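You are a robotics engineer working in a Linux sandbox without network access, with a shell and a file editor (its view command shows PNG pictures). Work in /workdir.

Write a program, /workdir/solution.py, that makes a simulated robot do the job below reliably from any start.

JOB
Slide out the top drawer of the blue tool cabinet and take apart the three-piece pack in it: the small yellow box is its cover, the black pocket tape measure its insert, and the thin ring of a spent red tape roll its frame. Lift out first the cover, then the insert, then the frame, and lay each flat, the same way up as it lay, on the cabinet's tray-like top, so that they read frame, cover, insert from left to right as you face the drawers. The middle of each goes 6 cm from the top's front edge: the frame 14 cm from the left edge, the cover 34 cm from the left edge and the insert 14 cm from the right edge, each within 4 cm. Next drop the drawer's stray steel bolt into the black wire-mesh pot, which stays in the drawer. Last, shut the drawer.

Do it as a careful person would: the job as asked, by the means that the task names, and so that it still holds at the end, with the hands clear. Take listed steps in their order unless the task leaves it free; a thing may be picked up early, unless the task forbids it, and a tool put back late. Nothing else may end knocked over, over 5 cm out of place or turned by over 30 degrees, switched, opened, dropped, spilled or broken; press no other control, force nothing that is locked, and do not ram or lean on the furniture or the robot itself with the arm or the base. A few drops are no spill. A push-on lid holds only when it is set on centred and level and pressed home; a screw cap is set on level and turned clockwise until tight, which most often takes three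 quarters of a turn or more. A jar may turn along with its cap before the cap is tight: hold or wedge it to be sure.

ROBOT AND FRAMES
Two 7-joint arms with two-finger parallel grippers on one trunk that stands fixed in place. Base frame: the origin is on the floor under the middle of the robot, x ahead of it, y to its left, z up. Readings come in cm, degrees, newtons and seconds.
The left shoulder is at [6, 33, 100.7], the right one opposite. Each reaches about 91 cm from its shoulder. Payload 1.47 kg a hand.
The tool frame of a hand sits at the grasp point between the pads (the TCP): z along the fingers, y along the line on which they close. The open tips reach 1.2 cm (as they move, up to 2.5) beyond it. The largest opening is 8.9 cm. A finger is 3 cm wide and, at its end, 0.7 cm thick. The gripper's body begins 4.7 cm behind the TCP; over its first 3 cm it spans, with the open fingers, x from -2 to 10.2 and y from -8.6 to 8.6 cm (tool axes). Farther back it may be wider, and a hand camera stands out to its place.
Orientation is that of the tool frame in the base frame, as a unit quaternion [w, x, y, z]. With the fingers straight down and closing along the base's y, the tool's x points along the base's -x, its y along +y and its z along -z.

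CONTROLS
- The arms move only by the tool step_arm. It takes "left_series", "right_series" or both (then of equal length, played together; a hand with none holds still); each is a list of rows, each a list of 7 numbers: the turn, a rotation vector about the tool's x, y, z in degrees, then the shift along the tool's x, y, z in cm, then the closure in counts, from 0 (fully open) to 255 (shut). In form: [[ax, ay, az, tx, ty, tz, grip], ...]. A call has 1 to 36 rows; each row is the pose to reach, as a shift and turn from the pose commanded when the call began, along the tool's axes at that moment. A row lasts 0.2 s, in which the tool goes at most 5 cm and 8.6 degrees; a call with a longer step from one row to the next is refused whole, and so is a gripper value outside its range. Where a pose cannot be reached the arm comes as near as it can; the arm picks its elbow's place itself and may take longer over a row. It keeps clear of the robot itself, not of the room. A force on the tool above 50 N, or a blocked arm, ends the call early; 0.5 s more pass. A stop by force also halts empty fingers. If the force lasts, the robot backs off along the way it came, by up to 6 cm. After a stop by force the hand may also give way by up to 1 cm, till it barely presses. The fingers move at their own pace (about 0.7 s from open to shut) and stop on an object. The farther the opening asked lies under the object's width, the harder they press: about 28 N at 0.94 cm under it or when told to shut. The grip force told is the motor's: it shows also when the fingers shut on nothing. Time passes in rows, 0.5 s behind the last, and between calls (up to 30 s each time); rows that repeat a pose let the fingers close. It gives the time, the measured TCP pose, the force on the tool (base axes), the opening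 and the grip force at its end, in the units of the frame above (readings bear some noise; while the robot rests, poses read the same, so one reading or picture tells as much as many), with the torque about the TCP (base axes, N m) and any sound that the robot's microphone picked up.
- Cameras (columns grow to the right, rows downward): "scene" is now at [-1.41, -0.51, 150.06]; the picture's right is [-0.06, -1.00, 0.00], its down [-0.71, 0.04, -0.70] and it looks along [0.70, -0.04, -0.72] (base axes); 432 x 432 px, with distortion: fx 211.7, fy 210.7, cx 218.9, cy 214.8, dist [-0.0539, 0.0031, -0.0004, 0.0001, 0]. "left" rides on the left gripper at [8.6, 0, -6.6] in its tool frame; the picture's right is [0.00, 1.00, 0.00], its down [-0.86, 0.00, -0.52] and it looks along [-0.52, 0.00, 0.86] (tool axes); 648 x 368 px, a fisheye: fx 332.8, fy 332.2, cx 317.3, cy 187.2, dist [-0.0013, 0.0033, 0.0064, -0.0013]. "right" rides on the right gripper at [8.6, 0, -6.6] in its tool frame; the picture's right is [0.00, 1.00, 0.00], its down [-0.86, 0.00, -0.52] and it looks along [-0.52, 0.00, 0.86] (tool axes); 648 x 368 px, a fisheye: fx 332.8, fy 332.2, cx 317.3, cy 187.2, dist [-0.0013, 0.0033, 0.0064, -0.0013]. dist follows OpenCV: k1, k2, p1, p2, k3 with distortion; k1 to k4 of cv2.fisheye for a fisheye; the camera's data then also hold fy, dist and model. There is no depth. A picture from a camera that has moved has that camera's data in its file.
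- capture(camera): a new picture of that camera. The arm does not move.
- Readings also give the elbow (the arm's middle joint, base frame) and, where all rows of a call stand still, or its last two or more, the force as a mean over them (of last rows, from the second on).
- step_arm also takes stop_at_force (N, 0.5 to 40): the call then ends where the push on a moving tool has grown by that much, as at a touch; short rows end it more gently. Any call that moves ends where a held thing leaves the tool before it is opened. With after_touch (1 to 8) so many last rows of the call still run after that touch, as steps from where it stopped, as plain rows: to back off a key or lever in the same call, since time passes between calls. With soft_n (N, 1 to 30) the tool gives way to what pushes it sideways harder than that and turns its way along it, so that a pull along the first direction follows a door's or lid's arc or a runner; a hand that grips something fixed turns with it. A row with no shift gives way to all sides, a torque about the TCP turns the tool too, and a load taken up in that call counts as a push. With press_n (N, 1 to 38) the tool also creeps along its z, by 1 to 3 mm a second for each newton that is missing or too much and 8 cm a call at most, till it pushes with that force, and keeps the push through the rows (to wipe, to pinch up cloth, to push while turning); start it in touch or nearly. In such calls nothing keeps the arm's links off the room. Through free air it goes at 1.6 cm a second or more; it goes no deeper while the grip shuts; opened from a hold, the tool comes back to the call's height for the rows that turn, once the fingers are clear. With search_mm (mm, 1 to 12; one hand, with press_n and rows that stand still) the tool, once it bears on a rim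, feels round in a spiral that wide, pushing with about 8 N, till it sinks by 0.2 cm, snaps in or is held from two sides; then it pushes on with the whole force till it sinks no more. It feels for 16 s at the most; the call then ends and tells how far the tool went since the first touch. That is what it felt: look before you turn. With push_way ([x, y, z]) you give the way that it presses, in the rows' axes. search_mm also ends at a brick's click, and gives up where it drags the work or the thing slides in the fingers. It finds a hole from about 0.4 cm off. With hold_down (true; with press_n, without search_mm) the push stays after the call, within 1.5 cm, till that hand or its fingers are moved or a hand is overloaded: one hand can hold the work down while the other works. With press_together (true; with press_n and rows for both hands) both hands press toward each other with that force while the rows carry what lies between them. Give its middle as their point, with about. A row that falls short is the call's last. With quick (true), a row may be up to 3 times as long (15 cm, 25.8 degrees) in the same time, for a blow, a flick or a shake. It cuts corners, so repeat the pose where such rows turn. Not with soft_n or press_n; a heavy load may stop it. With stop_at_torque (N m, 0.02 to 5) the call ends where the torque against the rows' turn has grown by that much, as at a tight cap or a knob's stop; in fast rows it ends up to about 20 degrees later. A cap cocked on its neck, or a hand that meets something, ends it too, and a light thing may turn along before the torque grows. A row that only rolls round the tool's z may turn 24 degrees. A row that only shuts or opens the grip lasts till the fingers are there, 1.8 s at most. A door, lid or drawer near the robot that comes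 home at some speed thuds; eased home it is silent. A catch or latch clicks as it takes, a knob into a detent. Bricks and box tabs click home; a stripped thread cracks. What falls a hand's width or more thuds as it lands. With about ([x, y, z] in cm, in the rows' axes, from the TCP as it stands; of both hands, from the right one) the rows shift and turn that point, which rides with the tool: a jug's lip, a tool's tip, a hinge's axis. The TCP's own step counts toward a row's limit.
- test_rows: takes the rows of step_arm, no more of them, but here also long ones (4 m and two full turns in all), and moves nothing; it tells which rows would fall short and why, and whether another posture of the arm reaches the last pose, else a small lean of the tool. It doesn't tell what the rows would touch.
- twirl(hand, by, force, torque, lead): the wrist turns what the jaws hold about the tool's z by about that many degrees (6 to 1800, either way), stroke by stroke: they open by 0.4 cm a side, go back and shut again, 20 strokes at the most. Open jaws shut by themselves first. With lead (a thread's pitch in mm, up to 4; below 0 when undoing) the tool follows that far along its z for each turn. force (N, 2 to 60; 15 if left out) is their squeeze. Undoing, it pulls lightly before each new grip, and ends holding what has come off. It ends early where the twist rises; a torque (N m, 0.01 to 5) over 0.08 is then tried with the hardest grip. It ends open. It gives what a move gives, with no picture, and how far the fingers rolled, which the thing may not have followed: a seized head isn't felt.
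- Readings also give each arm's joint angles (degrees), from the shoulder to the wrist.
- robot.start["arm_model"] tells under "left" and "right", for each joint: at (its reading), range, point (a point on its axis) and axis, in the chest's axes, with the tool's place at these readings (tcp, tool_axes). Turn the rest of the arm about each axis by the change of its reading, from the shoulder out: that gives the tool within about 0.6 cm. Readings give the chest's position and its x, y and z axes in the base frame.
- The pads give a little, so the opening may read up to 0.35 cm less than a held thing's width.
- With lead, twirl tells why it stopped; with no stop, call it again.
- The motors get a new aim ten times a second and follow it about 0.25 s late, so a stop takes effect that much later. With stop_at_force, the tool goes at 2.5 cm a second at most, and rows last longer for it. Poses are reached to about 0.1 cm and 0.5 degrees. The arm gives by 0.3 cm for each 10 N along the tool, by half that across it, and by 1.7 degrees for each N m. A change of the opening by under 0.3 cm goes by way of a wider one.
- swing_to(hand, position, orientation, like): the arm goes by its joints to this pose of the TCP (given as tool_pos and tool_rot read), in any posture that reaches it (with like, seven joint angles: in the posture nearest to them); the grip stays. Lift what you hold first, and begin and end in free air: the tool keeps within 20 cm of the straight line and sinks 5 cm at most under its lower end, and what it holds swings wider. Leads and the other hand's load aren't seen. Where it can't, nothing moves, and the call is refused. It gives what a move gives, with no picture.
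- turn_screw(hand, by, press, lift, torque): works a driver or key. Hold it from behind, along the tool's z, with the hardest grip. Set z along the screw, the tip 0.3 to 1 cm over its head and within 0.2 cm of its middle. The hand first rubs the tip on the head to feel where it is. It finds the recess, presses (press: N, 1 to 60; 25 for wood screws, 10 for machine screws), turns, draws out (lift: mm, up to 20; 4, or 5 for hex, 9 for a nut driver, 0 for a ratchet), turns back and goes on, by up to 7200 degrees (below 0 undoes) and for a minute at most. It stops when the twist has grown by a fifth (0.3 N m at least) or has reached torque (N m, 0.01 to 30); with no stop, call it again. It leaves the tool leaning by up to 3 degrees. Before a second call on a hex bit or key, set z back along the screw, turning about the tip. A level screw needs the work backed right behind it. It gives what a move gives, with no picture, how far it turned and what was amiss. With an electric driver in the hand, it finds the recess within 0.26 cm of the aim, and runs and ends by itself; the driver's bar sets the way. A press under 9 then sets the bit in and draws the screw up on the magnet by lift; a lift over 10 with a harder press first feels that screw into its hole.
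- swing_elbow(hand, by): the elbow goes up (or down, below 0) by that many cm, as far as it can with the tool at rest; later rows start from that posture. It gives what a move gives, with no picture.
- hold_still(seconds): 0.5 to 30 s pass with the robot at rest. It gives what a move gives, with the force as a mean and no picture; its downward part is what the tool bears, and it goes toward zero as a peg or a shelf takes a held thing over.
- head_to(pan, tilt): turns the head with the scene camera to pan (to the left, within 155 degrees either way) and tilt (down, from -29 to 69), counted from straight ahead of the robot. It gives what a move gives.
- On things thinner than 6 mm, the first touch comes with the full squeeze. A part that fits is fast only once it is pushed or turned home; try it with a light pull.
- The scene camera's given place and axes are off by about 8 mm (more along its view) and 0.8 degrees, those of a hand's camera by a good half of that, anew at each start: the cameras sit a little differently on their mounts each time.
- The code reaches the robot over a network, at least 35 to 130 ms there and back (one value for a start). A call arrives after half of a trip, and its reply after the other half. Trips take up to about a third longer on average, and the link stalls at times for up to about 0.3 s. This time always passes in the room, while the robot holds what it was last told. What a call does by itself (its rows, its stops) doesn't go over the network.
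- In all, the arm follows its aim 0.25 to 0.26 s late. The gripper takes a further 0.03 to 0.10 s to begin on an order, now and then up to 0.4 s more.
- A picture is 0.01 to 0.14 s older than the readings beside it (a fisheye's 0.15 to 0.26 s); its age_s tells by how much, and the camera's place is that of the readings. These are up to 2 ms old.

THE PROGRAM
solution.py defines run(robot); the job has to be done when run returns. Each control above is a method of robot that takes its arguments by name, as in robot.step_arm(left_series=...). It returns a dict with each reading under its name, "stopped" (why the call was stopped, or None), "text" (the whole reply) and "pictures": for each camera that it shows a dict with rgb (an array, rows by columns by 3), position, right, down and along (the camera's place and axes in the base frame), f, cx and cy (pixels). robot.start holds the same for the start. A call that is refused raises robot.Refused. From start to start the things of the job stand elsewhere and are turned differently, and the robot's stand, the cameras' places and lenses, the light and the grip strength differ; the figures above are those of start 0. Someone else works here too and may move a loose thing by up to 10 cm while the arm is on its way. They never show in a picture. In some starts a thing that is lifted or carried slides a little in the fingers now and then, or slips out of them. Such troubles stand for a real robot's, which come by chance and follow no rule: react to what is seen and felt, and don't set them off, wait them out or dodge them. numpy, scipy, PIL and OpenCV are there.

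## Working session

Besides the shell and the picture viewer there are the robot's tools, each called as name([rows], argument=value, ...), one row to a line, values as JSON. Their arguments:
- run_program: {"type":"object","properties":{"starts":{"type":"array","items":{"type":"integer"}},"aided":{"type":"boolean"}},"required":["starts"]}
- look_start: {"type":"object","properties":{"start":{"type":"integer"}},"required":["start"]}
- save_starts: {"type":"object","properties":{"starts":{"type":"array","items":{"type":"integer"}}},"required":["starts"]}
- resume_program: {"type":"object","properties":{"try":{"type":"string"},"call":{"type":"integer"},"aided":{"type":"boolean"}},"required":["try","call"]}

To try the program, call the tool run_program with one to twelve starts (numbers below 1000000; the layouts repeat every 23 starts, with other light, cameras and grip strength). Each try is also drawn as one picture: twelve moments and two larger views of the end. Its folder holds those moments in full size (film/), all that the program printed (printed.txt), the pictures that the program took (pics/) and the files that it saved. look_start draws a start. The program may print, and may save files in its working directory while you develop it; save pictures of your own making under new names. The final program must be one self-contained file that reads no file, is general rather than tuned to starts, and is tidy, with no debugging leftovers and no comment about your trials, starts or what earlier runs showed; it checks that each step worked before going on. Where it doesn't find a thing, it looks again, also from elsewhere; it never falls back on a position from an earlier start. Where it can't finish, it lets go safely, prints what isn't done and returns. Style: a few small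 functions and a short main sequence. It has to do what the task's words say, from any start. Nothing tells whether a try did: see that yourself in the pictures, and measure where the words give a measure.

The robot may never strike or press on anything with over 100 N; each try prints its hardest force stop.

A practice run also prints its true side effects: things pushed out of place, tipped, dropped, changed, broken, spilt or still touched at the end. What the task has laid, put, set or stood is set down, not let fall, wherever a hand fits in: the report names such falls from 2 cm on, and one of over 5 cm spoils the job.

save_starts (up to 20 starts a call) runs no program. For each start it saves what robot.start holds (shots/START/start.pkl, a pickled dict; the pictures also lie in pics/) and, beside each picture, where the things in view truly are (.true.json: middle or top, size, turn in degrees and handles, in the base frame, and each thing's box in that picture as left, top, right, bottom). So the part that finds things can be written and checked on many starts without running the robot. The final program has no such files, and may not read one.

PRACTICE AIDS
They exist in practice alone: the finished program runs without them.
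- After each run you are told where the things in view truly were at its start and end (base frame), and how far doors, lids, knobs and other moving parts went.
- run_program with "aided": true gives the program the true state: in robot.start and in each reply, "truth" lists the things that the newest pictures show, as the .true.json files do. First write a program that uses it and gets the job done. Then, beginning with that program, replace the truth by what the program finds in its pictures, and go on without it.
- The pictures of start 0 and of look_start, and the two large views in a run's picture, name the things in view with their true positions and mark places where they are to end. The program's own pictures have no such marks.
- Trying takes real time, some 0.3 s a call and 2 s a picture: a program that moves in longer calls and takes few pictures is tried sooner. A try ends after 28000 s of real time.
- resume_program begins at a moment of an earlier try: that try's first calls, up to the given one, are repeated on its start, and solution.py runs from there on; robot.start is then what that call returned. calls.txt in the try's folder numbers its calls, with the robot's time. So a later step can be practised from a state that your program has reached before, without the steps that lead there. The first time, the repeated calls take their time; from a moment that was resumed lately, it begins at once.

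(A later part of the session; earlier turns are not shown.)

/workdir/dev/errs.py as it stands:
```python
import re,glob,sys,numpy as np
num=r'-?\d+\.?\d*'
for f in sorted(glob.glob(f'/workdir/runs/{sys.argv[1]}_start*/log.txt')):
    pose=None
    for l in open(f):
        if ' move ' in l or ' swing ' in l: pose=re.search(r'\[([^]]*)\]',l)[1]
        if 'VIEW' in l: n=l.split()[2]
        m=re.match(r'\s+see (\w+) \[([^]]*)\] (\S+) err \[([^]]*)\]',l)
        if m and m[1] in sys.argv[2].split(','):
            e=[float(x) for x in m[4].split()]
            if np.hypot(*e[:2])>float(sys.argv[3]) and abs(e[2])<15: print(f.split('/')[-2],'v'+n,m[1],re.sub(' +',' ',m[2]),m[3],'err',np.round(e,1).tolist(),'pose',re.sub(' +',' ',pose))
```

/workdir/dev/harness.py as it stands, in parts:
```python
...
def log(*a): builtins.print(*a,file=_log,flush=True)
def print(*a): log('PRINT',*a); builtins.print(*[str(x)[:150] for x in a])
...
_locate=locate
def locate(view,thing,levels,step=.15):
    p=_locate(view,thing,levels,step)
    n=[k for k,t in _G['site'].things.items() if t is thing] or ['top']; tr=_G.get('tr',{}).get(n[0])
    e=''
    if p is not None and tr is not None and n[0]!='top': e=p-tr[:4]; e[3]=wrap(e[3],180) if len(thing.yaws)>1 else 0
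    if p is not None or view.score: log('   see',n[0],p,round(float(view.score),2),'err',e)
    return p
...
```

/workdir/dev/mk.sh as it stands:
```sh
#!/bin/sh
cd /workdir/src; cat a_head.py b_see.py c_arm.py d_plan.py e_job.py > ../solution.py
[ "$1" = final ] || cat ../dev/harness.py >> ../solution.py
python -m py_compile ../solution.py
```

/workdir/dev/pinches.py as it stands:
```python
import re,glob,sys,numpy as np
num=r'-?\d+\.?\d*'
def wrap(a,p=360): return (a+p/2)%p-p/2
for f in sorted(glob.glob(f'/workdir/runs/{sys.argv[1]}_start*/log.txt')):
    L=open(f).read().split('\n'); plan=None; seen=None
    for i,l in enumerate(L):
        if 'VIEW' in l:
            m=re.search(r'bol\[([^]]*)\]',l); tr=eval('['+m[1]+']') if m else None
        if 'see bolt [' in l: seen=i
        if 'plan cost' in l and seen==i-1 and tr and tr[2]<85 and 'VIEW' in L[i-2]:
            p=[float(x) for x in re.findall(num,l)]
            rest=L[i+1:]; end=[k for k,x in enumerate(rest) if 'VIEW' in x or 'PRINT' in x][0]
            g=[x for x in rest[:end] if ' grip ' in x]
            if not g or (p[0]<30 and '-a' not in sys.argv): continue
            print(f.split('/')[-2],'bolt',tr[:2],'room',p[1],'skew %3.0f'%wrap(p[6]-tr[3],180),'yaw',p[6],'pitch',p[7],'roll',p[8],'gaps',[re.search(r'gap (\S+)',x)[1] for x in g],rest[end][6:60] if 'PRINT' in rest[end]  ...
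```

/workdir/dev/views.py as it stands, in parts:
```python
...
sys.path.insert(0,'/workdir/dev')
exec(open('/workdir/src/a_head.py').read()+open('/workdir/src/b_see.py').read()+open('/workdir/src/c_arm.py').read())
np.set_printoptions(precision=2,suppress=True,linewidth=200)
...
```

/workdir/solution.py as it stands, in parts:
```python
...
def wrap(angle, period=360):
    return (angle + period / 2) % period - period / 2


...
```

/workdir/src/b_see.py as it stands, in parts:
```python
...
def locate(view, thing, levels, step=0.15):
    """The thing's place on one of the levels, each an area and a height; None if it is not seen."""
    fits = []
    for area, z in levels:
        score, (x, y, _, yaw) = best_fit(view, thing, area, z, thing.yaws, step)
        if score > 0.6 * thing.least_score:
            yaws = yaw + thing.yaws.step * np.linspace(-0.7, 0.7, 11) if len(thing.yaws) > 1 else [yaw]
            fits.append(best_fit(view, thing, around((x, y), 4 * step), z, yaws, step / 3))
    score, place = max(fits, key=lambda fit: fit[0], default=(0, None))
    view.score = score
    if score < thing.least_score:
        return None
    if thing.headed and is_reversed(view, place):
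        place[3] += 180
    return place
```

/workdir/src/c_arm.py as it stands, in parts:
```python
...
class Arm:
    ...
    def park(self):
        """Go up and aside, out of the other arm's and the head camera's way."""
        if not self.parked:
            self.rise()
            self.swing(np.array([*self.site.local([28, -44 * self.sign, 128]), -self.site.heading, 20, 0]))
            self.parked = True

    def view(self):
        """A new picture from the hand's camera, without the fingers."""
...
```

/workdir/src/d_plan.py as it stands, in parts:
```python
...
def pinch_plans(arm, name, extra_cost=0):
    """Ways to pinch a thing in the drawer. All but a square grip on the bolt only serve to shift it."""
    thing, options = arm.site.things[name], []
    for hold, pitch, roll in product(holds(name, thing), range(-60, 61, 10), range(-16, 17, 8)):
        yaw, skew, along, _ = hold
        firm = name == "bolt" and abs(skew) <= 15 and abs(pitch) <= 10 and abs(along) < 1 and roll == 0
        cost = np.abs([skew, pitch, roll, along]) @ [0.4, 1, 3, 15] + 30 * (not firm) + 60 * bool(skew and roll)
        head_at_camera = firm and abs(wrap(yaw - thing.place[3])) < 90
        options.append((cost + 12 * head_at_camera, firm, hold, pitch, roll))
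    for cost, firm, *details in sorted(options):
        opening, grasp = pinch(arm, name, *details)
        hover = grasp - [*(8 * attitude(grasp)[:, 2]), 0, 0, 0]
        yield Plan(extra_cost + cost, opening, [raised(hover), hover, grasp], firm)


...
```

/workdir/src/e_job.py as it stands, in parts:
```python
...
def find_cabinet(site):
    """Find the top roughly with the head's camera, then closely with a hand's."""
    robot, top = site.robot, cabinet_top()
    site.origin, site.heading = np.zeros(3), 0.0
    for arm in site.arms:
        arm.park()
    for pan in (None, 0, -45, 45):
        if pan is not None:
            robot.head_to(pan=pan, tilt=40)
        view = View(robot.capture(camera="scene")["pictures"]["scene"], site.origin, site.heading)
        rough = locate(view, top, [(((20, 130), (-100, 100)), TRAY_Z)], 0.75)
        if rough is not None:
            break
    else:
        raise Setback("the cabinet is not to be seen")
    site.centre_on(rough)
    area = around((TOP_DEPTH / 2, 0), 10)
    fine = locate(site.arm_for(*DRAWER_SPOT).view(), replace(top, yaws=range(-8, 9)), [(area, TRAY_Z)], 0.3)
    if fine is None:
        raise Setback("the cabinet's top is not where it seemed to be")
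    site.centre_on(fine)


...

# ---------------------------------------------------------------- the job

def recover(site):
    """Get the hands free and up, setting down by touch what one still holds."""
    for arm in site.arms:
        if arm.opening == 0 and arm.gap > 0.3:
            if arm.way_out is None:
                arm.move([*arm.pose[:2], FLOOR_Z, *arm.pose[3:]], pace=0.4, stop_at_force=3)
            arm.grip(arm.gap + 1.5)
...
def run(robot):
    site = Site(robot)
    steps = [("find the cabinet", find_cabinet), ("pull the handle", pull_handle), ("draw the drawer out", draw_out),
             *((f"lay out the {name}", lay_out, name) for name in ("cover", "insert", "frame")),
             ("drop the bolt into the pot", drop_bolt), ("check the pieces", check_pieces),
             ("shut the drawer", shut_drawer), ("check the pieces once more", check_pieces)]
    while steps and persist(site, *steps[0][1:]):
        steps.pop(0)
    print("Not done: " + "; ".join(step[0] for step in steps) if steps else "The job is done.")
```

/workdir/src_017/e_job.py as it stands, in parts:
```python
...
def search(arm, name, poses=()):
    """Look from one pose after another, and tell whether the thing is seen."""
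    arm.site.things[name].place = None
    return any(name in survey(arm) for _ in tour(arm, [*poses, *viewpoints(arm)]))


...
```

```bash
cd /workdir && grep -E "see bolt|plan cost|PRINT|grip right" runs/023_start159/log.txt | tail -60 | cut -c1-170
```

```text
9 t22.6 grip right 0.0 err  F [0.1, -0.3, 1.3] gap 2.36 J [  32   44   10   96 -135   64   57]  
11 t31.8 grip right 5.8 err  F [0.6, -0.8, 0.7] gap 5.83 J [  49   23   23  134 -112   90   64]  
   see bolt [-33.61   6.55  81.9  297.2 ] 0.78 err [-0.14  0.24  0.    0.48]
   plan cost 70.0 room 0.8 open 8.8 [ 8.69  0.   99.09  0.   50.    0.  ] 2.3 s
   plan cost 70.0 room 0.9 open 8.8 [ 8.69  0.   99.09  0.   50.    0.  ] 2.3 s
   see bolt [-33.41   6.45  81.9  295.8 ] 0.74 err [ 0.06  0.14  0.   -0.92]
   plan cost 25.0 room 2.33 open 5.2 [  5.65 -20.    99.99   0.    25.     0.  ] 0.2 s
   plan cost 25.1 room 2.05 open 5.2 [  5.65 -20.    99.99   0.    25.     0.  ] 0.1 s
56 t128.4 grip right 0.0 err  F [-0.2, 0.6, 0.6] gap 4.59 J [ 14  16  27 124 -48  30  76]  
61 t143.4 grip right 6.6 err  F [0.0, -0.5, 0.1] gap 6.59 J [  0  41  18  64 -21  54  21]  
63 t147.9 grip right 8.9 err  F [0.0, 0.6, 0.0] gap 8.9 J [  4  45  18  42 -19  70  16]  
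   see bolt [-33.56   6.55  81.9  297.2 ] 0.79 err [-0.09  0.24  0.    0.48]
   plan cost 25.0 room 1.56 open 3.5 [ 6.59 24.05 99.4  -0.   25.    0.  ] 2.6 s
   plan cost 25.0 room 1.56 open 3.5 [ 6.59 24.05 99.4  -0.   25.    0.  ] 2.3 s
   see bolt None 0.42 err 
   see bolt [-33.51   6.6   81.9  298.6 ] 0.7 err [-0.04  0.29  0.    1.88]
   plan cost 89.0 room 1.05 open 6.5 [-31.84   6.11  84.85 -16.4  -20.     0.  ] 2.3 s
   see bolt [-33.51   6.3   81.9  297.2 ] 0.64 err [-0.04 -0.01  0.    0.48]
   plan cost 89.0 room 0.96 open 6.5 [-31.85   5.77  84.85 -17.8  -20.     0.  ] 2.5 s
107 t234.2 grip right 0.0 err  F [3.1, 0.4, 5.6] gap 1.85 J [ 11  31  34 101   0  62  61]  
   plan cost -33.7 room 0.96 open 6.5 [-23.95   5.87 103.5  -17.8  -20.     0.  ] 1.4 s
112 t241.2 grip right 3.3 err  F [0.2, 0.7, -0.9] gap 3.27 J [ 11  31  34 100   0  64  60]  
PRINT Setback: the bolt had to be shifted into the open first
   see bolt None 0.41 err 
   see bolt [-33.46   7.85  81.9  305.8 ] 0.68 err [0.01 0.24 0.   1.08]
   plan cost 89.0 room 1.58 open 6.5 [-31.74   7.57  84.85  -9.2  -20.     0.  ] 1.9 s
   see bolt [-33.46   7.6   81.9  305.8 ] 0.7 err [ 0.01 -0.01  0.    1.08]
   plan cost 89.0 room 1.58 open 6.5 [-31.74   7.32  84.85  -9.2  -20.     0.  ] 1.8 s
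132 t275.3 grip right 0.0 err  F [2.2, 0.8, 9.3] gap 0.68 J [11 36 39 94 -6 67 58]  
   plan cost -32.2 room 1.58 open 6.5 [-23.89   2.12 103.5   -9.2  -20.     0.  ] 0.1 s
137 t281.3 grip right 2.2 err  F [-0.7, -0.1, 0.7] gap 2.17 J [10 37 39 93 -6 69 57]  
PRINT Setback: the bolt had to be shifted into the open first
   see bolt None 0.38 err 
   see bolt [-31.26   9.9   81.9  262.8 ] 0.68 err [0.1  0.2  0.   2.08]
   plan cost 86.0 room 2.45 open 8.0 [-31.05   9.87  84.51  -7.2  -20.     0.  ] 1.1 s
   see bolt [-31.41   9.8   81.9  261.4 ] 0.68 err [-0.05  0.1   0.    0.68]
   plan cost 86.0 room 2.19 open 8.0 [-31.2    9.77  84.51  -8.6  -20.     0.  ] 1.3 s
157 t313.3 grip right 0.0 err  F [-0.6, -0.4, 0.4] gap 5.74 J [ 11  43  44  88 -12  70  63]  
   plan cost -33.7 room 2.19 open 8.0 [-25.4    4.37 103.5   -8.6  -20.     0.  ] 0.1 s
162 t322.4 grip right 7.2 err  F [-0.1, 0.7, 0.0] gap 7.21 J [  6  45  42  84 -14  74  56]  
PRINT Setback: the bolt had to be shifted into the open first
   see bolt None 0.4 err 
   see bolt [-25.36   4.4   81.9  262.8 ] 0.67 err [0.02 0.03 0.   2.08]
   plan cost 0.0 room 4.08 open 3.0 [-25.36   4.4   84.5   82.8    0.     0.  ] 0.1 s
   see bolt [-25.66   4.3   81.9  258.6 ] 0.56 err [-0.28 -0.07  0.   -2.12]
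   plan cost 0.0 room 3.78 open 3.0 [-25.66   4.3   84.5   78.6    0.     0.  ] 0.1 s
178 t353.6 grip right 0.0 err  F [0.7, 0.6, 1.1] gap 0.96 J [  6  33  42 103 -26  55 -20]  
   see bolt [-20.51 -10.15  81.9  177.2 ] 0.56 err [-11.45   0.76 -19.7   -1.52]
   plan cost 69.8 room 1.9 open 3.0 [ -5.17 -11.29  97.5   15.    60.     0.  ] 0.3 s
188 t375.3 grip right 3.0 err  F [0.6, 0.8, 0.2] gap 3.04 J [  -3   20   20  104 -134    6  128]  
   see bolt None 0.41 err 
   see bolt None 0.35 err 
PRINT The job is done.
```

```bash
cd /workdir && cat > dev/slips.py <<'E'
import glob,re,sys
for d in sorted(glob.glob('runs/'+(sys.argv[1] if len(sys.argv)>1 else '0*')+'_start*')):
    try: L=open(d+'/log.txt').read().split('\n')
    except: continue
    for i,l in enumerate(L):
        if ' move ' in l and 'held thing left' in l:
            if i and 'held thing left' in L[i-1]: continue
            # last grip
            g=[x for x in L[:i] if ' grip ' in x and ' 0.0 err' in x][-1]
            gap=float(re.search(r'gap ([\d.]+)',g).group(1))
            pose=re.search(r'move \w+ \[([^]]*)\] err \[([^]]*)\]',l)
            p=[float(a)+float(b) for a,b in zip(pose.group(1).split(),pose.group(2).split())]
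            nm='cov' if gap>5.7 and gap<6.2 else 'ins' if 4.2<gap<4.9 else 'fra' if gap<0.8 else 'bol'
            after=[re.search(nm+r'\[[^]]*\]',x) for x in L[i:] if 'VIEW' in x]
            after=[a.group(0) for a in after if a][:1]
            before=[re.search(nm+r'\[[^]]*\]',x) for x in L[:i] if 'VIEW' in x]
            before=[a.group(0) for a in before if a][-1:]
            print(d[5:],nm,gap,[round(x) for x in p],before,after,L[-2][:40] if 'PRINT' in L[-2] else '')
E
python dev/slips.py
```

```text
017_start25 bol 1.04 [-11, -3, 105, 6, 22, 0] ['bol[-13.5,-23.4,81.9,20.4,0.0]'] ['bol[-0.9,-14.9,81.2,-163.6,60.0]'] PRINT The job is done.
017_start28 ins 4.61 [-16, 0, 93, 0, 0, 0] ['ins[-15.6,0.0,81.9,179.7,0.0]'] ['ins[-15.7,-0.1,81.9,174.7,21.0]'] PRINT Not done: drop the bolt into the p
017_start28 ins 4.58 [-16, 0, 93, -4, 0, 0] ['ins[-15.7,-0.1,81.9,174.7,21.0]'] ['ins[-16.0,-0.1,81.9,175.7,22.0]'] PRINT Not done: drop the bolt into the p
017_start28 bol 1.03 [-7, -3, 101, 159, -30, 0] ['bol[-4.7,-3.7,81.9,157.7,0.0]'] ['bol[-10.8,-2.2,81.0,163.7,119.0]'] PRINT Not done: drop the bolt into the p
017_start30 bol 0.97 [-32, -22, 87, 156, 20, 8] ['bol[-32.6,-22.4,81.9,-71.1,0.0]'] ['bol[-31.8,-22.9,81.9,-23.1,0.0]'] PRINT The job is done.
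017_start38 bol 1.01 [-27, -16, 104, 106, 39, 15] ['bol[-32.7,-12.0,81.9,114.1,0.0]'] ['bol[-34.5,-19.4,81.4,92.1,60.0]'] PRINT Not done: drop the bolt into the p
018_start56 ins 4.61 [4, -19, 104, 14, 15, 0] ['ins[-23.2,-0.3,81.9,179.7,0.0]'] ['ins[-3.4,-13.5,81.9,-169.3,0.0]'] PRINT Not done: lay out the insert; lay 
018_start57 fra 0.62 [-24, -4, 92, 0, 15, 0] ['fra[-23.7,0.0,81.9,-179.7,0.0]'] ['fra[-23.3,-0.1,81.9,177.3,0.0]'] PRINT The job is done.
018_start67 cov 6.0 [5, 0, 103, -14, 40, 0] ['cov[-23.1,-0.7,84.5,-179.7,0.0]'] ['cov[-0.4,1.6,81.9,-171.7,0.0]'] PRINT Not done: lay out the cover; lay o
019_start74 ins 4.59 [-15, -1, 93, -2, 0, 0] ['ins[-15.2,-0.8,81.9,179.6,0.0]'] ['ins[-15.6,-1.1,81.9,-170.4,0.0]'] PRINT The job is done.
019_start82 cov 6.05 [2, 0, 103, 0, 29, 0] ['cov[-23.0,-0.5,84.5,179.4,0.0]'] ['cov[-6.4,0.0,81.9,179.4,0.0]'] PRINT The job is done.
019_start82 fra 0.65 [-5, 16, 103, 0, 15, 0] ['fra[-23.0,-0.5,81.9,179.4,0.0]'] ['fra[-13.8,6.0,81.9,175.4,0.0]'] PRINT The job is done.
019_start82 fra 0.64 [-14, 10, 104, 0, 15, 0] ['fra[-13.8,6.0,81.9,175.4,0.0]'] ['fra[-13.4,5.6,81.9,177.4,0.0]'] PRINT The job is done.
019_start89 fra 0.64 [-24, -4, 103, 0, 5, 0] ['fra[-23.6,-0.3,81.9,179.7,0.0]'] ['fra[-23.5,-0.4,81.9,-175.3,0.0]'] PRINT The job is done.
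020_start106 fra 0.62 [-23, 5, 103, 0, 0, 0] ['fra[-23.0,0.4,81.9,178.6,0.0]'] ['fra[-23.0,0.7,81.9,-179.4,0.0]'] PRINT The job is done.
020_start109 bol 0.96 [-24, -18, 104, 87, 0, 0] ['bol[-23.5,-18.2,81.9,86.1,0.0]'] ['bol[-27.3,-13.4,81.2,-56.9,60.0]'] PRINT The job is done.
020_start109 bol 0.96 [-27, -13, 92, -51, 0, 0] ['bol[-27.3,-13.4,81.2,-56.9,60.0]'] ['bol[-27.0,-16.8,81.9,115.1,0.0]'] PRINT The job is done.
020_start111 ins 4.57 [-21, 0, 94, -2, 0, 0] ['ins[-20.6,0.1,81.9,179.7,0.0]'] ['ins[-21.1,-0.0,81.9,-157.3,0.0]'] PRINT The job is done.
020_start111 bol 0.95 [-12, 3, 104, 34, 0, 0] ['bol[-11.9,2.8,81.9,-147.3,0.0]'] ['bol[-5.4,1.7,80.8,169.7,120.0]'] PRINT The job is done.
020_start111 bol 0.97 [-4, -8, 104, 0, 58, 0] ['bol[-9.4,-8.4,100.7,-2.3,128.0]'] ['bol[-27.0,-9.3,81.2,-41.3,60.0]'] PRINT The job is done.
021_start122 fra 0.0 [-31, -23, 86, 111, 20, 16] ['fra[7.3,20.2,96.0,-174.6,0.0]'] ['fra[7.3,20.2,96.0,-174.6,0.0]'] PRINT Not done: drop the bolt into the p
021_start122 fra 0.0 [-31, -23, 86, 112, 20, 16] ['fra[7.3,20.2,96.0,-174.6,0.0]'] ['fra[7.3,20.2,96.0,-174.6,0.0]'] PRINT Not done: drop the bolt into the p
021_start122 bol 0.86 [-32, -23, 86, 113, 20, 16] ['bol[-32.3,-22.9,81.9,-67.6,0.0]'] ['bol[-32.5,-22.9,81.9,-65.6,0.0]'] PRINT Not done: drop the bolt into the p
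021_start122 fra 0.01 [-31, -25, 85, 110, 10, 16] ['fra[7.3,20.2,96.0,-174.6,0.0]'] ['fra[7.3,20.2,96.0,-174.6,0.0]'] PRINT Not done: drop the bolt into the p
021_start122 fra 0.0 [-32, -24, 86, -25, -10, -8] ['fra[7.3,20.2,96.0,-174.6,0.0]'] ['fra[7.3,20.2,96.0,-174.6,0.0]'] PRINT Not done: drop the bolt into the p
022_start116 fra 0.0 [-29, -15, 86, 64, 0, 16] ['fra[-23.1,-0.2,81.9,179.9,0.0]'] [] 
022_start125 bol 0.98 [-26, -24, 87, -64, 0, -16] ['bol[-26.7,-24.5,81.9,115.0,0.0]'] ['bol[-28.3,-24.8,81.0,114.0,119.0]'] PRINT 30 0 16 FAIL the hand finds no cle
023_start142 bol 0.98 [-12, -11, 104, 134, 0, 0] ['bol[-12.4,-10.9,81.9,131.1,0.0]'] ['bol[-7.3,10.7,81.4,-121.9,60.0]'] PRINT The job is done.
023_start153 ins 4.6 [-23, 0, 94, 0, 15, 0] ['ins[-23.0,0.0,81.9,-179.3,0.0]'] ['ins[-23.1,0.1,81.9,-175.3,16.0]'] PRINT The job is done.
```

```bash
cd /workdir && python - <<'E'
import re
def sub(f,a,b):
    s=open(f).read(); assert s.count(a)==1,(f,a,s.count(a)); open(f,'w').write(s.replace(a,b))
sub('src/b_see.py',"    view.score = score\n","")
sub('dev/harness.py',"""def locate(view,thing,levels,step=.15):
    p=_locate(view,thing,levels,step)
""","""_best_fit=best_fit
def best_fit(view,thing,area,z,yaws,step):
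    r=_best_fit(view,thing,area,z,yaws,step)
    if step<view.step: view.score=max(view.score,r[0])
    return r
def locate(view,thing,levels,step=.15):
    view.score,view.step=0,step
    p=_locate(view,thing,levels,step)
""")
sub('src/e_job.py','''# ---------------------------------------------------------------- the job

''','''# ---------------------------------------------------------------- the job

def stand_clear(site):
    for arm in site.arms:
        arm.park()


''')
sub('src/e_job.py','''    site.origin, site.heading = np.zeros(3), 0.0
    for arm in site.arms:
        arm.park()
''','''    site.origin, site.heading = np.zeros(3), 0.0
    stand_clear(site)
''')
sub('src/e_job.py','''("shut the drawer", shut_drawer), ("check the pieces once more", check_pieces)]''','''("shut the drawer", shut_drawer), ("check the pieces once more", check_pieces),
             ("take the hands clear", stand_clear)]''')
E
grep -n "view.score\|\.score" dev/*.py | grep -v harness | head; awk 'length>120' src/*.py; dev/mk.sh
```

```text
dev/t_bolt.py:24:        e=(f[:3]-t[:3])@spin(t[3]); out.append([e[0],e[1],wrap(f[3]-t[3],180),abs(wrap(f[3]-t[3]))>90,v.score,d['pose'][2]<100])
dev/t_cover.py:33:        out[k]=(v.score,*( (pl[0]-t[0],pl[1]-t[1],wrap(pl[3]-t[3],180)) if pl is not None else (0,0,0)))
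dev/t_cover2.py:14:    return p,vis,t,pl,v.score
dev/t_dr.py:21:        if p is None: out+=f'|{n} - {v.score:.2f} {"MISSED" if tr else ""}'; continue
dev/t_dr.py:24:            out+=f'|{n} {e[0]:.1f} {e[1]:.1f} {e[2]:.0f} {e[3]:.0f} s{v.score:.2f}'
dev/t_dr.py:25:        else: out+=f'|{n} FALSE {p} {v.score:.2f}'
dev/t_gl.py:16:            (A if inside else B).append((round(float(v.score),2),p[18:-4]))
dev/t_gl.py:22:        if pl is not None and not ok: print('FALSE',p[18:-4],n,pl.round(1),round(float(v.score),2),None if k is None else k.round(1))
dev/t_gl.py:23:        if n=='frame' and k is not None and 'insert' in tr and abs(tr['insert'][2]-k[2])<1 and k[2]<90: F.append(round(float(v.score),2))
dev/t_gl.py:24:        if n=='bolt': (BT if ok else BF).append(round(float(v.score),2))
```

run_program(starts=[56,67,28,38,161,162,163,164,165,166,167,169], aided=true)

```text
start 56: the program ran to its end; ended at 303 s after 134 calls; force stops 0; side effects: none; picture: runs/024_start56/film.png
truly, at the start (base frame, cm): top tool cabinet drawer middle [81.2, 5.0, 85.2], slid to 0.0 (shut 0.0, open 37.5); tool cabinet top top [91.8, 5.0, 96.0], turned -90.0 degrees
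truly, at the end (base frame, cm): top tool cabinet drawer middle [81.2, 5.0, 85.2], slid to -0.0 (shut 0.0, open 37.5); washer box middle [76.5, 5.1, 97.5], turned 165.0 degrees; tool cabinet top top [91.8, 5.0, 96.0], turned -90.0 degrees; pocket tape measure middle [75.0, -15.0, 97.3], turned -164.0 degrees; spent tape roll middle [75.5, 25.2, 97.0], turned -147.0 degrees; pen pot middle [99.8, -20.0, 86.8], turned 81.0 degrees
truly, parts that move: top tool cabinet drawer slides from 0 (shut) to 375 (open) mm: 0 at the start, 0 to 375 on the way, -0 at the end; second tool cabinet drawer slides from 0 (shut) to 375 (open) mm: 0 at the start, 0 to 0 on the way, 0 at the end; third tool cabinet drawer slides from 0 (shut) to 375 (open) mm: 0 at the start, 0 to 0 on the way, 0 at the end
The job is done.

start 67: the program ran to its end; ended at 380 s after 171 calls; force stops 0; side effects: none; picture: runs/024_start67/film.png
truly, at the start (base frame, cm): top tool cabinet drawer middle [86.2, 0.0, 85.2], slid to 0.0 (shut 0.0, open 37.5); tool cabinet top top [96.8, 0.0, 96.0], turned -90.0 degrees
truly, at the end (base frame, cm): top tool cabinet drawer middle [86.2, 0.0, 85.2], slid to -0.0 (shut 0.0, open 37.5); washer box middle [80.9, 0.0, 97.5], turned -179.0 degrees; tool cabinet top top [96.8, 0.0, 96.0], turned -90.0 degrees; pocket tape measure middle [79.4, -19.9, 97.3], turned 180.0 degrees; spent tape roll middle [81.1, 20.3, 97.0], turned -173.0 degrees
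truly, parts that move: top tool cabinet drawer slides from 0 (shut) to 375 (open) mm: 0 at the start, 0 to 375 on the way, -0 at the end; second tool cabinet drawer slides from 0 (shut) to 375 (open) mm: 0 at the start, 0 to 0 on the way, 0 at the end; third tool cabinet drawer slides from 0 (shut) to 375 (open) mm: 0 at the start, 0 to 0 on the way, 0 at the end
Setback: the bolt had to be shifted into the open first
The job is done.

start 28: the program ran to its end; ended at 391 s after 177 calls; force stops 0; side effects: none; picture: runs/024_start28/film.png
truly, at the start (base frame, cm): top tool cabinet drawer middle [57.4, -57.4, 85.2], slid to 0.0 (shut 0.0, open 37.5); tool cabinet top top [64.9, -64.9, 96.0], turned -135.0 degrees
truly, at the end (base frame, cm): top tool cabinet drawer middle [57.4, -57.4, 85.2], slid to -0.0 (shut 0.0, open 37.5); washer box middle [54.0, -53.7, 97.5], turned 135.0 degrees; tool cabinet top top [64.9, -64.9, 96.0], turned -135.0 degrees; pocket tape measure middle [39.0, -66.9, 97.3], turned 135.0 degrees; spent tape roll middle [68.5, -38.2, 97.0], turned 136.0 degrees
truly, parts that move: top tool cabinet drawer slides from 0 (shut) to 375 (open) mm: 0 at the start, 0 to 297 on the way, -0 at the end; second tool cabinet drawer slides from 0 (shut) to 375 (open) mm: 0 at the start, 0 to 0 on the way, 0 at the end; third tool cabinet drawer slides from 0 (shut) to 375 (open) mm: 0 at the start, 0 to 0 on the way, 0 at the end; fourth tool cabinet drawer slides from 0 (shut) to 375 (open) mm: 0 at the start, 0 to 0 on the way, 0 at the end
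Setback: the bolt had to be shifted into the open first
Setback: the right hand did not get through: stopped in row 1 (right hand): the held thing left the tool; the commanded pose is now the measured one
The job is done.

start 38: the program ran to its end; ended at 399 s after 173 calls; force stops 0; side effects: none; picture: runs/024_start38/film.png
truly, at the start (base frame, cm): top tool cabinet drawer middle [81.2, 5.0, 85.2], slid to 0.0 (shut 0.0, open 37.5); tool cabinet top top [91.8, 5.0, 96.0], turned -90.0 degrees
truly, at the end (base frame, cm): top tool cabinet drawer middle [81.2, 5.0, 85.2], slid to 0.0 (shut 0.0, open 37.5); washer box middle [76.0, 5.2, 97.5], turned 180.0 degrees; tool cabinet top top [91.8, 5.0, 96.0], turned -90.0 degrees; pocket tape measure middle [74.6, -14.8, 97.3], turned -180.0 degrees; spent tape roll middle [76.2, 25.0, 97.0], turned 175.0 degrees
truly, parts that move: top tool cabinet drawer slides from 0 (shut) to 375 (open) mm: 0 at the start, 0 to 375 on the way, 0 at the end; second tool cabinet drawer slides from 0 (shut) to 375 (open) mm: 0 at the start, 0 to 0 on the way, 0 at the end; third tool cabinet drawer slides from 0 (shut) to 375 (open) mm: 0 at the start, 0 to 0 on the way, 0 at the end
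Setback: the bolt had to be shifted into the open first
The job is done.

start 161: the program ran to its end; ended at 386 s after 182 calls; force stops 0; side effects: none; picture: runs/024_start161/film.png
truly, at the start (base frame, cm): top tool cabinet drawer middle [81.2, 5.0, 85.2], slid to 0.0 (shut 0.0, open 37.5); tool cabinet top top [91.8, 5.0, 96.0], turned -90.0 degrees
truly, at the end (base frame, cm): top tool cabinet drawer middle [81.2, 5.0, 85.2], slid to -0.0 (shut 0.0, open 37.5); washer box middle [76.0, 4.8, 97.5], turned -179.0 degrees; tool cabinet top top [91.8, 5.0, 96.0], turned -90.0 degrees; pocket tape measure middle [74.9, -15.3, 97.3], turned -165.0 degrees; spent tape roll middle [75.9, 24.5, 97.0], turned -176.0 degrees
truly, parts that move: top tool cabinet drawer slides from 0 (shut) to 375 (open) mm: 0 at the start, 0 to 375 on the way, -0 at the end; second tool cabinet drawer slides from 0 (shut) to 375 (open) mm: 0 at the start, 0 to 0 on the way, 0 at the end; third tool cabinet drawer slides from 0 (shut) to 375 (open) mm: 0 at the start, 0 to 0 on the way, 0 at the end
Setback: the right hand did not get through: stopped in row 13 (right hand): the held thing left the tool; the commanded pose is now the measured one
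Setback: the left hand did not get through: stopped in row 9 (left hand): the held thing left the tool; the commanded pose is now the measured one
The job is done.

start 162: the program ran to its end; ended at 308 s after 135 calls; force stops 0; side effects: none; picture: runs/024_start162/film.png
truly, at the start (base frame, cm): top tool cabinet drawer middle [81.2, 5.0, 85.2], slid to 0.0 (shut 0.0, open 37.5); tool cabinet top top [91.8, 5.0, 96.0], turned -90.0 degrees
truly, at the end (base frame, cm): top tool cabinet drawer middle [81.2, 5.0, 85.2], slid to -0.0 (shut 0.0, open 37.5); washer box middle [75.3, 5.1, 97.5], turned -180.0 degrees; tool cabinet top top [91.8, 5.0, 96.0], turned -90.0 degrees; pocket tape measure middle [74.3, -14.8, 97.3], turned 180.0 degrees; spent tape roll middle [75.5, 25.4, 97.0], turned -160.0 degrees; pen pot middle [96.7, -9.6, 86.8], turned 163.0 degrees
truly, parts that move: top tool cabinet drawer slides from 0 (shut) to 375 (open) mm: 0 at the start, 0 to 375 on the way, -0 at the end; second tool cabinet drawer slides from 0 (shut) to 375 (open) mm: 0 at the start, 0 to 0 on the way, 0 at the end; third tool cabinet drawer slides from 0 (shut) to 375 (open) mm: 0 at the start, 0 to 0 on the way, 0 at the end
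The job is done.

start 163: the program ran to its end; ended at 335 s after 153 calls; force stops 0; side effects: none; picture: runs/024_start163/film.png
truly, at the start (base frame, cm): top tool cabinet drawer middle [76.2, 5.0, 85.2], slid to 0.0 (shut 0.0, open 37.5); tool cabinet top top [86.8, 5.0, 96.0], turned -90.0 degrees
truly, at the end (base frame, cm): top tool cabinet drawer middle [76.2, 5.0, 85.2], slid to -0.0 (shut 0.0, open 37.5); washer box middle [71.2, 5.2, 97.5], turned -179.0 degrees; tool cabinet top top [86.8, 5.0, 96.0], turned -90.0 degrees; pocket tape measure middle [70.1, -14.8, 97.3], turned -179.0 degrees; spent tape roll middle [71.2, 25.0, 97.0], turned 177.0 degrees; bolt middle [98.6, 3.2, 82.8], turned 61.0 degrees; pen pot middle [99.3, 2.4, 86.8], turned 156.0 degrees
truly, parts that move: top tool cabinet drawer slides from 0 (shut) to 375 (open) mm: 0 at the start, 0 to 375 on the way, -0 at the end; second tool cabinet drawer slides from 0 (shut) to 375 (open) mm: 0 at the start, 0 to 0 on the way, 0 at the end; third tool cabinet drawer slides from 0 (shut) to 375 (open) mm: 0 at the start, 0 to 0 on the way, 0 at the end
Setback: the right hand did not get through: stopped in row 10 (right hand): the held thing left the tool; the commanded pose is now the measured one
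Setback: the right hand did not get through: stopped in row 1 (right hand): the held thing left the tool; the commanded pose is now the measured one
The job is done.

start 164: the program ran to its end; ended at 302 s after 135 calls; force stops 0; side effects: none; picture: runs/024_start164/film.png
truly, at the start (base frame, cm): top tool cabinet drawer middle [81.2, 5.0, 85.2], slid to 0.0 (shut 0.0, open 37.5); tool cabinet top top [91.8, 5.0, 96.0], turned -90.0 degrees
truly, at the end (base frame, cm): top tool cabinet drawer middle [81.2, 5.0, 85.2], slid to -0.0 (shut 0.0, open 37.5); washer box middle [76.4, 5.1, 97.5], turned 165.0 degrees; tool cabinet top top [91.8, 5.0, 96.0], turned -90.0 degrees; pocket tape measure middle [74.8, -15.1, 97.3], turned -165.0 degrees; spent tape roll middle [76.0, 24.9, 97.0], turned 172.0 degrees; bolt middle [81.4, -14.7, 83.1], turned 27.0 degrees; pen pot middle [81.6, -15.9, 86.8], turned -96.0 degrees
truly, parts that move: top tool cabinet drawer slides from 0 (shut) to 375 (open) mm: 0 at the start, 0 to 375 on the way, -0 at the end; second tool cabinet drawer slides from 0 (shut) to 375 (open) mm: 0 at the start, 0 to 0 on the way, 0 at the end; third tool cabinet drawer slides from 0 (shut) to 375 (open) mm: 0 at the start, 0 to 0 on the way, 0 at the end
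The job is done.

start 165: the program ran to its end; ended at 406 s after 179 calls; force stops 0; side effects: none; picture: runs/024_start165/film.png
truly, at the start (base frame, cm): top tool cabinet drawer middle [81.2, 5.0, 85.2], slid to 0.0 (shut 0.0, open 37.5); tool cabinet top top [91.8, 5.0, 96.0], turned -90.0 degrees
truly, at the end (base frame, cm): top tool cabinet drawer middle [81.2, 5.0, 85.2], slid to -0.0 (shut 0.0, open 37.5); washer box middle [76.8, 5.4, 97.5], turned 166.0 degrees; tool cabinet top top [91.8, 5.0, 96.0], turned -90.0 degrees; pocket tape measure middle [75.1, -14.7, 97.3], turned -179.0 degrees; spent tape roll middle [76.1, 25.3, 97.0], turned 179.0 degrees
truly, parts that move: top tool cabinet drawer slides from 0 (shut) to 375 (open) mm: 0 at the start, 0 to 375 on the way, -0 at the end; second tool cabinet drawer slides from 0 (shut) to 375 (open) mm: 0 at the start, 0 to 0 on the way, 0 at the end; third tool cabinet drawer slides from 0 (shut) to 375 (open) mm: 0 at the start, 0 to 0 on the way, 0 at the end; fourth tool cabinet drawer slides from 0 (shut) to 375 (open) mm: 0 at the start, 0 to 0 on the way, 0 at the end
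Setback: the bolt had to be shifted into the open first
The job is done.

start 166: the program ran to its end; ended at 339 s after 154 calls; force stops 0; side effects: none; picture: runs/024_start166/film.png
truly, at the start (base frame, cm): top tool cabinet drawer middle [57.4, -57.4, 85.2], slid to 0.0 (shut 0.0, open 37.5); tool cabinet top top [64.9, -64.9, 96.0], turned -135.0 degrees
truly, at the end (base frame, cm): top tool cabinet drawer middle [57.4, -57.4, 85.2], slid to -0.0 (shut 0.0, open 37.5); washer box middle [53.7, -53.8, 97.5], turned 134.0 degrees; tool cabinet top top [64.9, -64.9, 96.0], turned -135.0 degrees; pocket tape measure middle [38.7, -67.1, 97.3], turned 135.0 degrees; spent tape roll middle [68.7, -38.7, 97.0], turned 135.0 degrees
truly, parts that move: top tool cabinet drawer slides from 0 (shut) to 375 (open) mm: 0 at the start, 0 to 295.1 on the way, -0 at the end; second tool cabinet drawer slides from 0 (shut) to 375 (open) mm: 0 at the start, 0 to 0 on the way, 0 at the end; third tool cabinet drawer slides from 0 (shut) to 375 (open) mm: 0 at the start, 0 to 0 on the way, 0 at the end; fourth tool cabinet drawer slides from 0 (shut) to 375 (open) mm: 0 at the start, 0 to 0 on the way, 0 at the end
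Setback: the bolt had to be shifted into the open first
The job is done.

start 167: the program ran to its end; ended at 362 s after 160 calls; force stops 0; side effects: none; picture: runs/024_start167/film.png
truly, at the start (base frame, cm): top tool cabinet drawer middle [86.2, 0.0, 85.2], slid to 0.0 (shut 0.0, open 37.5); tool cabinet top top [96.8, 0.0, 96.0], turned -90.0 degrees
truly, at the end (base frame, cm): top tool cabinet drawer middle [86.2, 0.0, 85.2], slid to -0.0 (shut 0.0, open 37.5); washer box middle [80.9, 0.1, 97.5], turned 179.0 degrees; tool cabinet top top [96.8, 0.0, 96.0], turned -90.0 degrees; pocket tape measure middle [79.7, -20.1, 97.3], turned 180.0 degrees; spent tape roll middle [81.6, 20.2, 97.0], turned -175.0 degrees; pen pot middle [100.6, 3.7, 86.8], turned 112.0 degrees
truly, parts that move: top tool cabinet drawer slides from 0 (shut) to 375 (open) mm: 0 at the start, 0 to 375 on the way, -0 at the end; second tool cabinet drawer slides from 0 (shut) to 375 (open) mm: 0 at the start, 0 to 0 on the way, 0 at the end; third tool cabinet drawer slides from 0 (shut) to 375 (open) mm: 0 at the start, 0 to 0 on the way, 0 at the end; fourth tool cabinet drawer slides from 0 (shut) to 375 (open) mm: 0 at the start, 0 to 0 on the way, 0 at the end
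Setback: the bolt had to be shifted into the open first
The job is done.

start 169: the program ran to its end; ended at 331 s after 153 calls; force stops 0; side effects: none; picture: runs/024_start169/film.png
truly, at the start (base frame, cm): top tool cabinet drawer middle [76.2, 0.0, 85.2], slid to 0.0 (shut 0.0, open 37.5); tool cabinet top top [86.8, 0.0, 96.0], turned -90.0 degrees
truly, at the end (base frame, cm): top tool cabinet drawer middle [76.2, 0.0, 85.2], slid to -0.0 (shut 0.0, open 37.5); washer box middle [71.7, 0.1, 97.5], turned 165.0 degrees; tool cabinet top top [86.8, 0.0, 96.0], turned -90.0 degrees; pocket tape measure middle [69.7, -20.1, 97.3], turned 180.0 degrees; spent tape roll middle [71.1, 20.3, 97.0], turned -177.0 degrees
truly, parts that move: top tool cabinet drawer slides from 0 (shut) to 375 (open) mm: 0 at the start, 0 to 375 on the way, -0 at the end; second tool cabinet drawer slides from 0 (shut) to 375 (open) mm: 0 at the start, 0 to 0 on the way, 0 at the end; third tool cabinet drawer slides from 0 (shut) to 375 (open) mm: 0 at the start, 0 to 0 on the way, 0 at the end
The job is done.
```

```bash
cd /workdir && python dev/drops.py '024'; python dev/slips.py 024; python dev/errs.py '024' cover,insert,frame,pot 1.2; python dev/pinches.py '02[34]'
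```

```text
024_start161 dirOK True head+x False gpitch 0.0 drop [-8.3, -22.4, 96.3, 15.0, 0.0, 0.0] pot [-8.3, -22.3] end [-7.6, -23.0, 81.4] IN
024_start162 dirOK True head+x False gpitch 10.0 drop [-8.8, -14.5, 97.0, 30.0, 0.0, 0.0] pot [-8.7, -14.7] end [-8.4, -15.3, 82.3] IN
024_start164 dirOK True head+x False gpitch 10.0 drop [-24.5, -20.8, 97.0, 30.0, 0.0, 0.0] pot [-24.7, -20.9] end [-25.0, -19.6, 81.8] IN
024_start165 dirOK True head+x False gpitch 0.0 drop [-5.8, -26.2, 96.3, 15.0, 0.0, 0.0] pot [-5.9, -26.2] end [-6.5, -26.3, 81.8] IN
024_start166 dirOK True head+x False gpitch 0.0 drop [-8.2, -19.0, 96.3, -0.0, 0.0, 0.0] pot [-8.2, -18.8] end [-7.8, -18.8, 81.6] IN
024_start167 dirOK True head+x False gpitch 0.0 drop [-13.0, 2.3, 97.5, 30.0, 60.0, 0.0] pot [-11.8, 3.2] end [-10.5, 4.1, 81.6] IN
024_start169 dirOK True head+x True gpitch -10.0 drop [-3.6, -25.7, 101.5, 45.0, 0.0, 0.0] pot [-3.4, -25.4] end [-2.7, -26.4, 81.2] IN
024_start28 dirOK True head+x True gpitch -10.0 drop [-8.6, -19.1, 97.0, 0.0, 0.0, 0.0] pot [-8.3, -19.1] end [-8.2, -19.2, 81.5] IN
024_start38 dirOK True head+x False gpitch 0.0 drop [-15.1, -16.2, 96.3, 30.0, 0.0, 0.0] pot [-15.1, -16.3] end [-14.5, -18.5, 82.1] IN
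024_start56 dirOK True head+x False gpitch 0.0 drop [-6.9, -24.9, 96.3, 15.0, 0.0, 0.0] pot [-6.8, -25.0] end [-6.3, -23.2, 82.1] IN
024_start67 dirOK True head+x False gpitch 0.0 drop [-4.9, -11.4, 97.5, 15.0, 60.0, 0.0] pot [-3.4, -10.8] end [-1.9, -11.8, 81.2] IN
024_start161 ins 4.6 [-4, -13, 103, 10, 15, 0] ['ins[-23.4,0.5,81.9,179.7,0.0]'] ['ins[-12.1,-7.4,81.9,-174.3,0.0]'] PRINT The job is done.
024_start161 fra 0.66 [-24, -3, 104, 0, 15, 0] ['fra[-23.4,0.4,81.9,179.7,0.0]'] ['fra[-23.1,0.5,81.9,-175.3,0.0]'] PRINT The job is done.
024_start163 bol 1.0 [-12, -23, 92, 39, -10, 0] ['bol[-13.8,-24.0,81.9,20.7,0.0]'] ['bol[-11.8,-18.8,81.4,-43.3,60.0]'] PRINT The job is done.
024_start163 bol 0.96 [-2, -3, 102, 91, 60, -1] ['bol[-9.0,-1.0,101.4,3.7,67.0]'] ['bol[-2.9,-2.0,81.5,60.7,172.0]'] PRINT The job is done.
024_start28 bol 0.96 [-12, -4, 104, 158, 0, 0] ['bol[-11.5,-3.5,81.9,157.9,0.0]'] ['bol[-6.4,10.5,81.4,-46.1,60.0]'] PRINT The job is done.
024_start163 v11 insert  4.85 -19.25 96. 297.2  0.45 err [-1.2, 0.8, 0.0, -63.5] pose -10. -1.1 105.5 0. 28. 0. 
024_start163 v14 insert  4.8 -19.25 96. 300.  0.45 err [-1.2, 0.8, 0.0, -60.7] pose -10. -1. 105.5 0. 28. 0. 
024_start163 v17 insert  4.8 -19.25 96. 300.  0.45 err [-1.2, 0.8, 0.0, -60.7] pose -10. -1. 105.5 0. 28. 0. 
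024_start165 v23 cover  5.8 -0.3 96. 72.8 0.54 err [-1.9, -0.3, 0.0, 87.5] pose  -9.1 -19.8 109.5 -0. 45. 0. 
024_start166 v12 insert  4.85 -19.35 96. 295.8  0.46 err [-1.2, 0.6, 0.0, -64.3] pose -10. -3.7 105.5 0. 28. 0. 
024_start28 v12 insert  4.45 -19.3 96. 322.8  0.46 err [-1.7, 0.6, 0.0, -37.1] pose -10. -3.8 105.5 -0. 28. 0. 
023_start122 bolt [-32.5, -22.7] room 0.4 skew   2 yaw 111.4 pitch 20.0 roll 16.0 gaps ['1.9', '0.95', '2.43'] Setback: the bolt had to be shifted into the open firs
023_start142 bolt [-4.5, -14.3] room 2.2 skew  51 yaw 130.8 pitch -40.0 roll 0.0 gaps ['0.99', '2.45'] Setback: the bolt had to be shifted into the open firs
023_start142 bolt [-7.3, 10.7] room 2.18 skew  -4 yaw 54.4 pitch 20.0 roll 0.0 gaps ['0.97', '2.46'] Setback: the bolt had to be shifted into the open firs
023_start143 bolt [-4.5, -3.0] room 1.46 skew   0 yaw 158.6 pitch -20.0 roll 0.0 gaps ['0.97', '2.42'] Setback: the bolt had to be shifted into the open firs
023_start145 bolt [-33.1, -22.1] room 1.23 skew -85 yaw 22.8 pitch -20.0 roll 0.0 gaps ['0.7', '2.15'] Setback: the bolt had to be shifted into the open firs
023_start145 bolt [-33.0, -24.6] room 0.22 skew   5 yaw 114.2 pitch 10.0 roll 16.0 gaps ['2.05'] Setback: the fingers do not get down beside the bolt
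023_start153 bolt [-32.3, -12.0] room 0.59 skew  45 yaw -20.6 pitch -10.0 roll 0.0 gaps ['1.99', '3.52'] Setback: the bolt had to be shifted into the open firs
023_start153 bolt [-29.9, -2.4] room 1.48 skew  -0 yaw -31.4 pitch -10.0 roll 0.0 gaps ['0.96'] 
023_start156 bolt [-20.9, -23.4] room 1.63 skew  48 yaw -126.4 pitch 10.0 roll 0.0 gaps ['0.94', '2.43'] Setback: the bolt had to be shifted into the open firs
023_start159 bolt [-33.5, 6.3] room 0.96 skew  46 yaw -17.8 pitch -20.0 roll 0.0 gaps ['1.85', '3.27'] Setback: the bolt had to be shifted into the open firs
023_start159 bolt [-33.5, 7.6] room 1.58 skew  46 yaw -9.2 pitch -20.0 roll 0.0 gaps ['0.68', '2.17'] Setback: the bolt had to be shifted into the open firs
023_start159 bolt [-31.4, 9.7] room 2.19 skew -89 yaw -8.6 pitch -20.0 roll 0.0 gaps ['5.74', '7.21'] Setback: the bolt had to be shifted into the open firs
023_start168 bolt [-32.3, -23.0] room 0.28 skew -86 yaw 22.8 pitch -20.0 roll 0.0 gaps ['5.72', '7.2'] Setback: the bolt had to be shifted into the open firs
024_start166 bolt [-4.6, -3.5] room 1.36 skew   0 yaw 158.6 pitch -20.0 roll 0.0 gaps ['0.95', '2.44'] Setback: the bolt had to be shifted into the open firs
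024_start167 bolt [-2.1, -18.2] room 1.56 skew  44 yaw 143.6 pitch -40.0 roll 0.0 gaps ['0.95', '2.43'] Setback: the bolt had to be shifted into the open firs
024_start28 bolt [-4.5, -3.8] room 1.51 skew   1 yaw 158.6 pitch -20.0 roll 0.0 gaps ['0.95', '2.45'] Setback: the bolt had to be shifted into the open firs
024_start38 bolt [-32.7, -12.2] room 0.55 skew  45 yaw -20.6 pitch -10.0 roll 0.0 gaps ['2.05', '3.57'] Setback: the bolt had to be shifted into the open firs
024_start67 bolt [-33.4, 6.1] room 1.05 skew  46 yaw -16.4 pitch -20.0 roll 0.0 gaps ['1.82', '2.17'] Setback: the bolt had to be shifted into the open firs
```

```bash
cd /workdir && python - <<'E'
def sub(f,a,b):
    s=open(f).read(); assert s.count(a)==1,(f,a,s.count(a)); open(f,'w').write(s.replace(a,b))
sub('src/d_plan.py','''        head_at_camera = firm and abs(wrap(yaw - thing.place[3])) < 90
        options.append((cost + 12 * head_at_camera, firm, hold, pitch, roll))
''','''        head_rises = firm and abs(wrap(yaw - thing.place[3])) < 90  # if the hand has to be tilted over the pot
        options.append((cost + 12 * head_rises, firm, hold, pitch, roll))
''')
E
dev/mk.sh final; awk 'length>120' solution.py; python -m pyflakes solution.py 2>&1 | head; grep -n "truth\|open(\|pickle\|print(" solution.py; wc -l solution.py; md5sum solution.py; tail -32 solution.py
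```

```text
python3.13: No module named pyflakes
930:            print("Setback:", trouble)
943:    print("Not done: " + "; ".join(step[0] for step in steps) if steps else "The job is done.")
943 solution.py
84b5aef2ff394e95598ee9df9a11bf6e  solution.py
        if arm.opening == 0 and arm.gap > 0.3:
            if arm.way_out is None:
                arm.move([*arm.pose[:2], FLOOR_Z, *arm.pose[3:]], pace=0.4, stop_at_force=3)
            arm.grip(arm.gap + 1.5)
        arm.rise()
        arm.opening = WIDE_OPEN


def persist(site, step, *details):
    """Try a step until it works, twelve times at most, and tell whether it did."""
    for _ in range(12):
        try:
            try:
                step(site, *details)
            finally:
                recover(site)
            return True
        except (Setback, site.robot.Refused) as trouble:
            print("Setback:", trouble)
    return False


def run(robot):
    site = Site(robot)
    steps = [("find the cabinet", find_cabinet), ("pull the handle", pull_handle), ("draw the drawer out", draw_out),
             *((f"lay out the {name}", lay_out, name) for name in ("cover", "insert", "frame")),
             ("drop the bolt into the pot", drop_bolt), ("check the pieces", check_pieces),
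             ("shut the drawer", shut_drawer), ("check the pieces once more", check_pieces),
             ("take the hands clear", stand_clear)]
    while steps and persist(site, *steps[0][1:]):
        steps.pop(0)
    print("Not done: " + "; ".join(step[0] for step in steps) if steps else "The job is done.")
```

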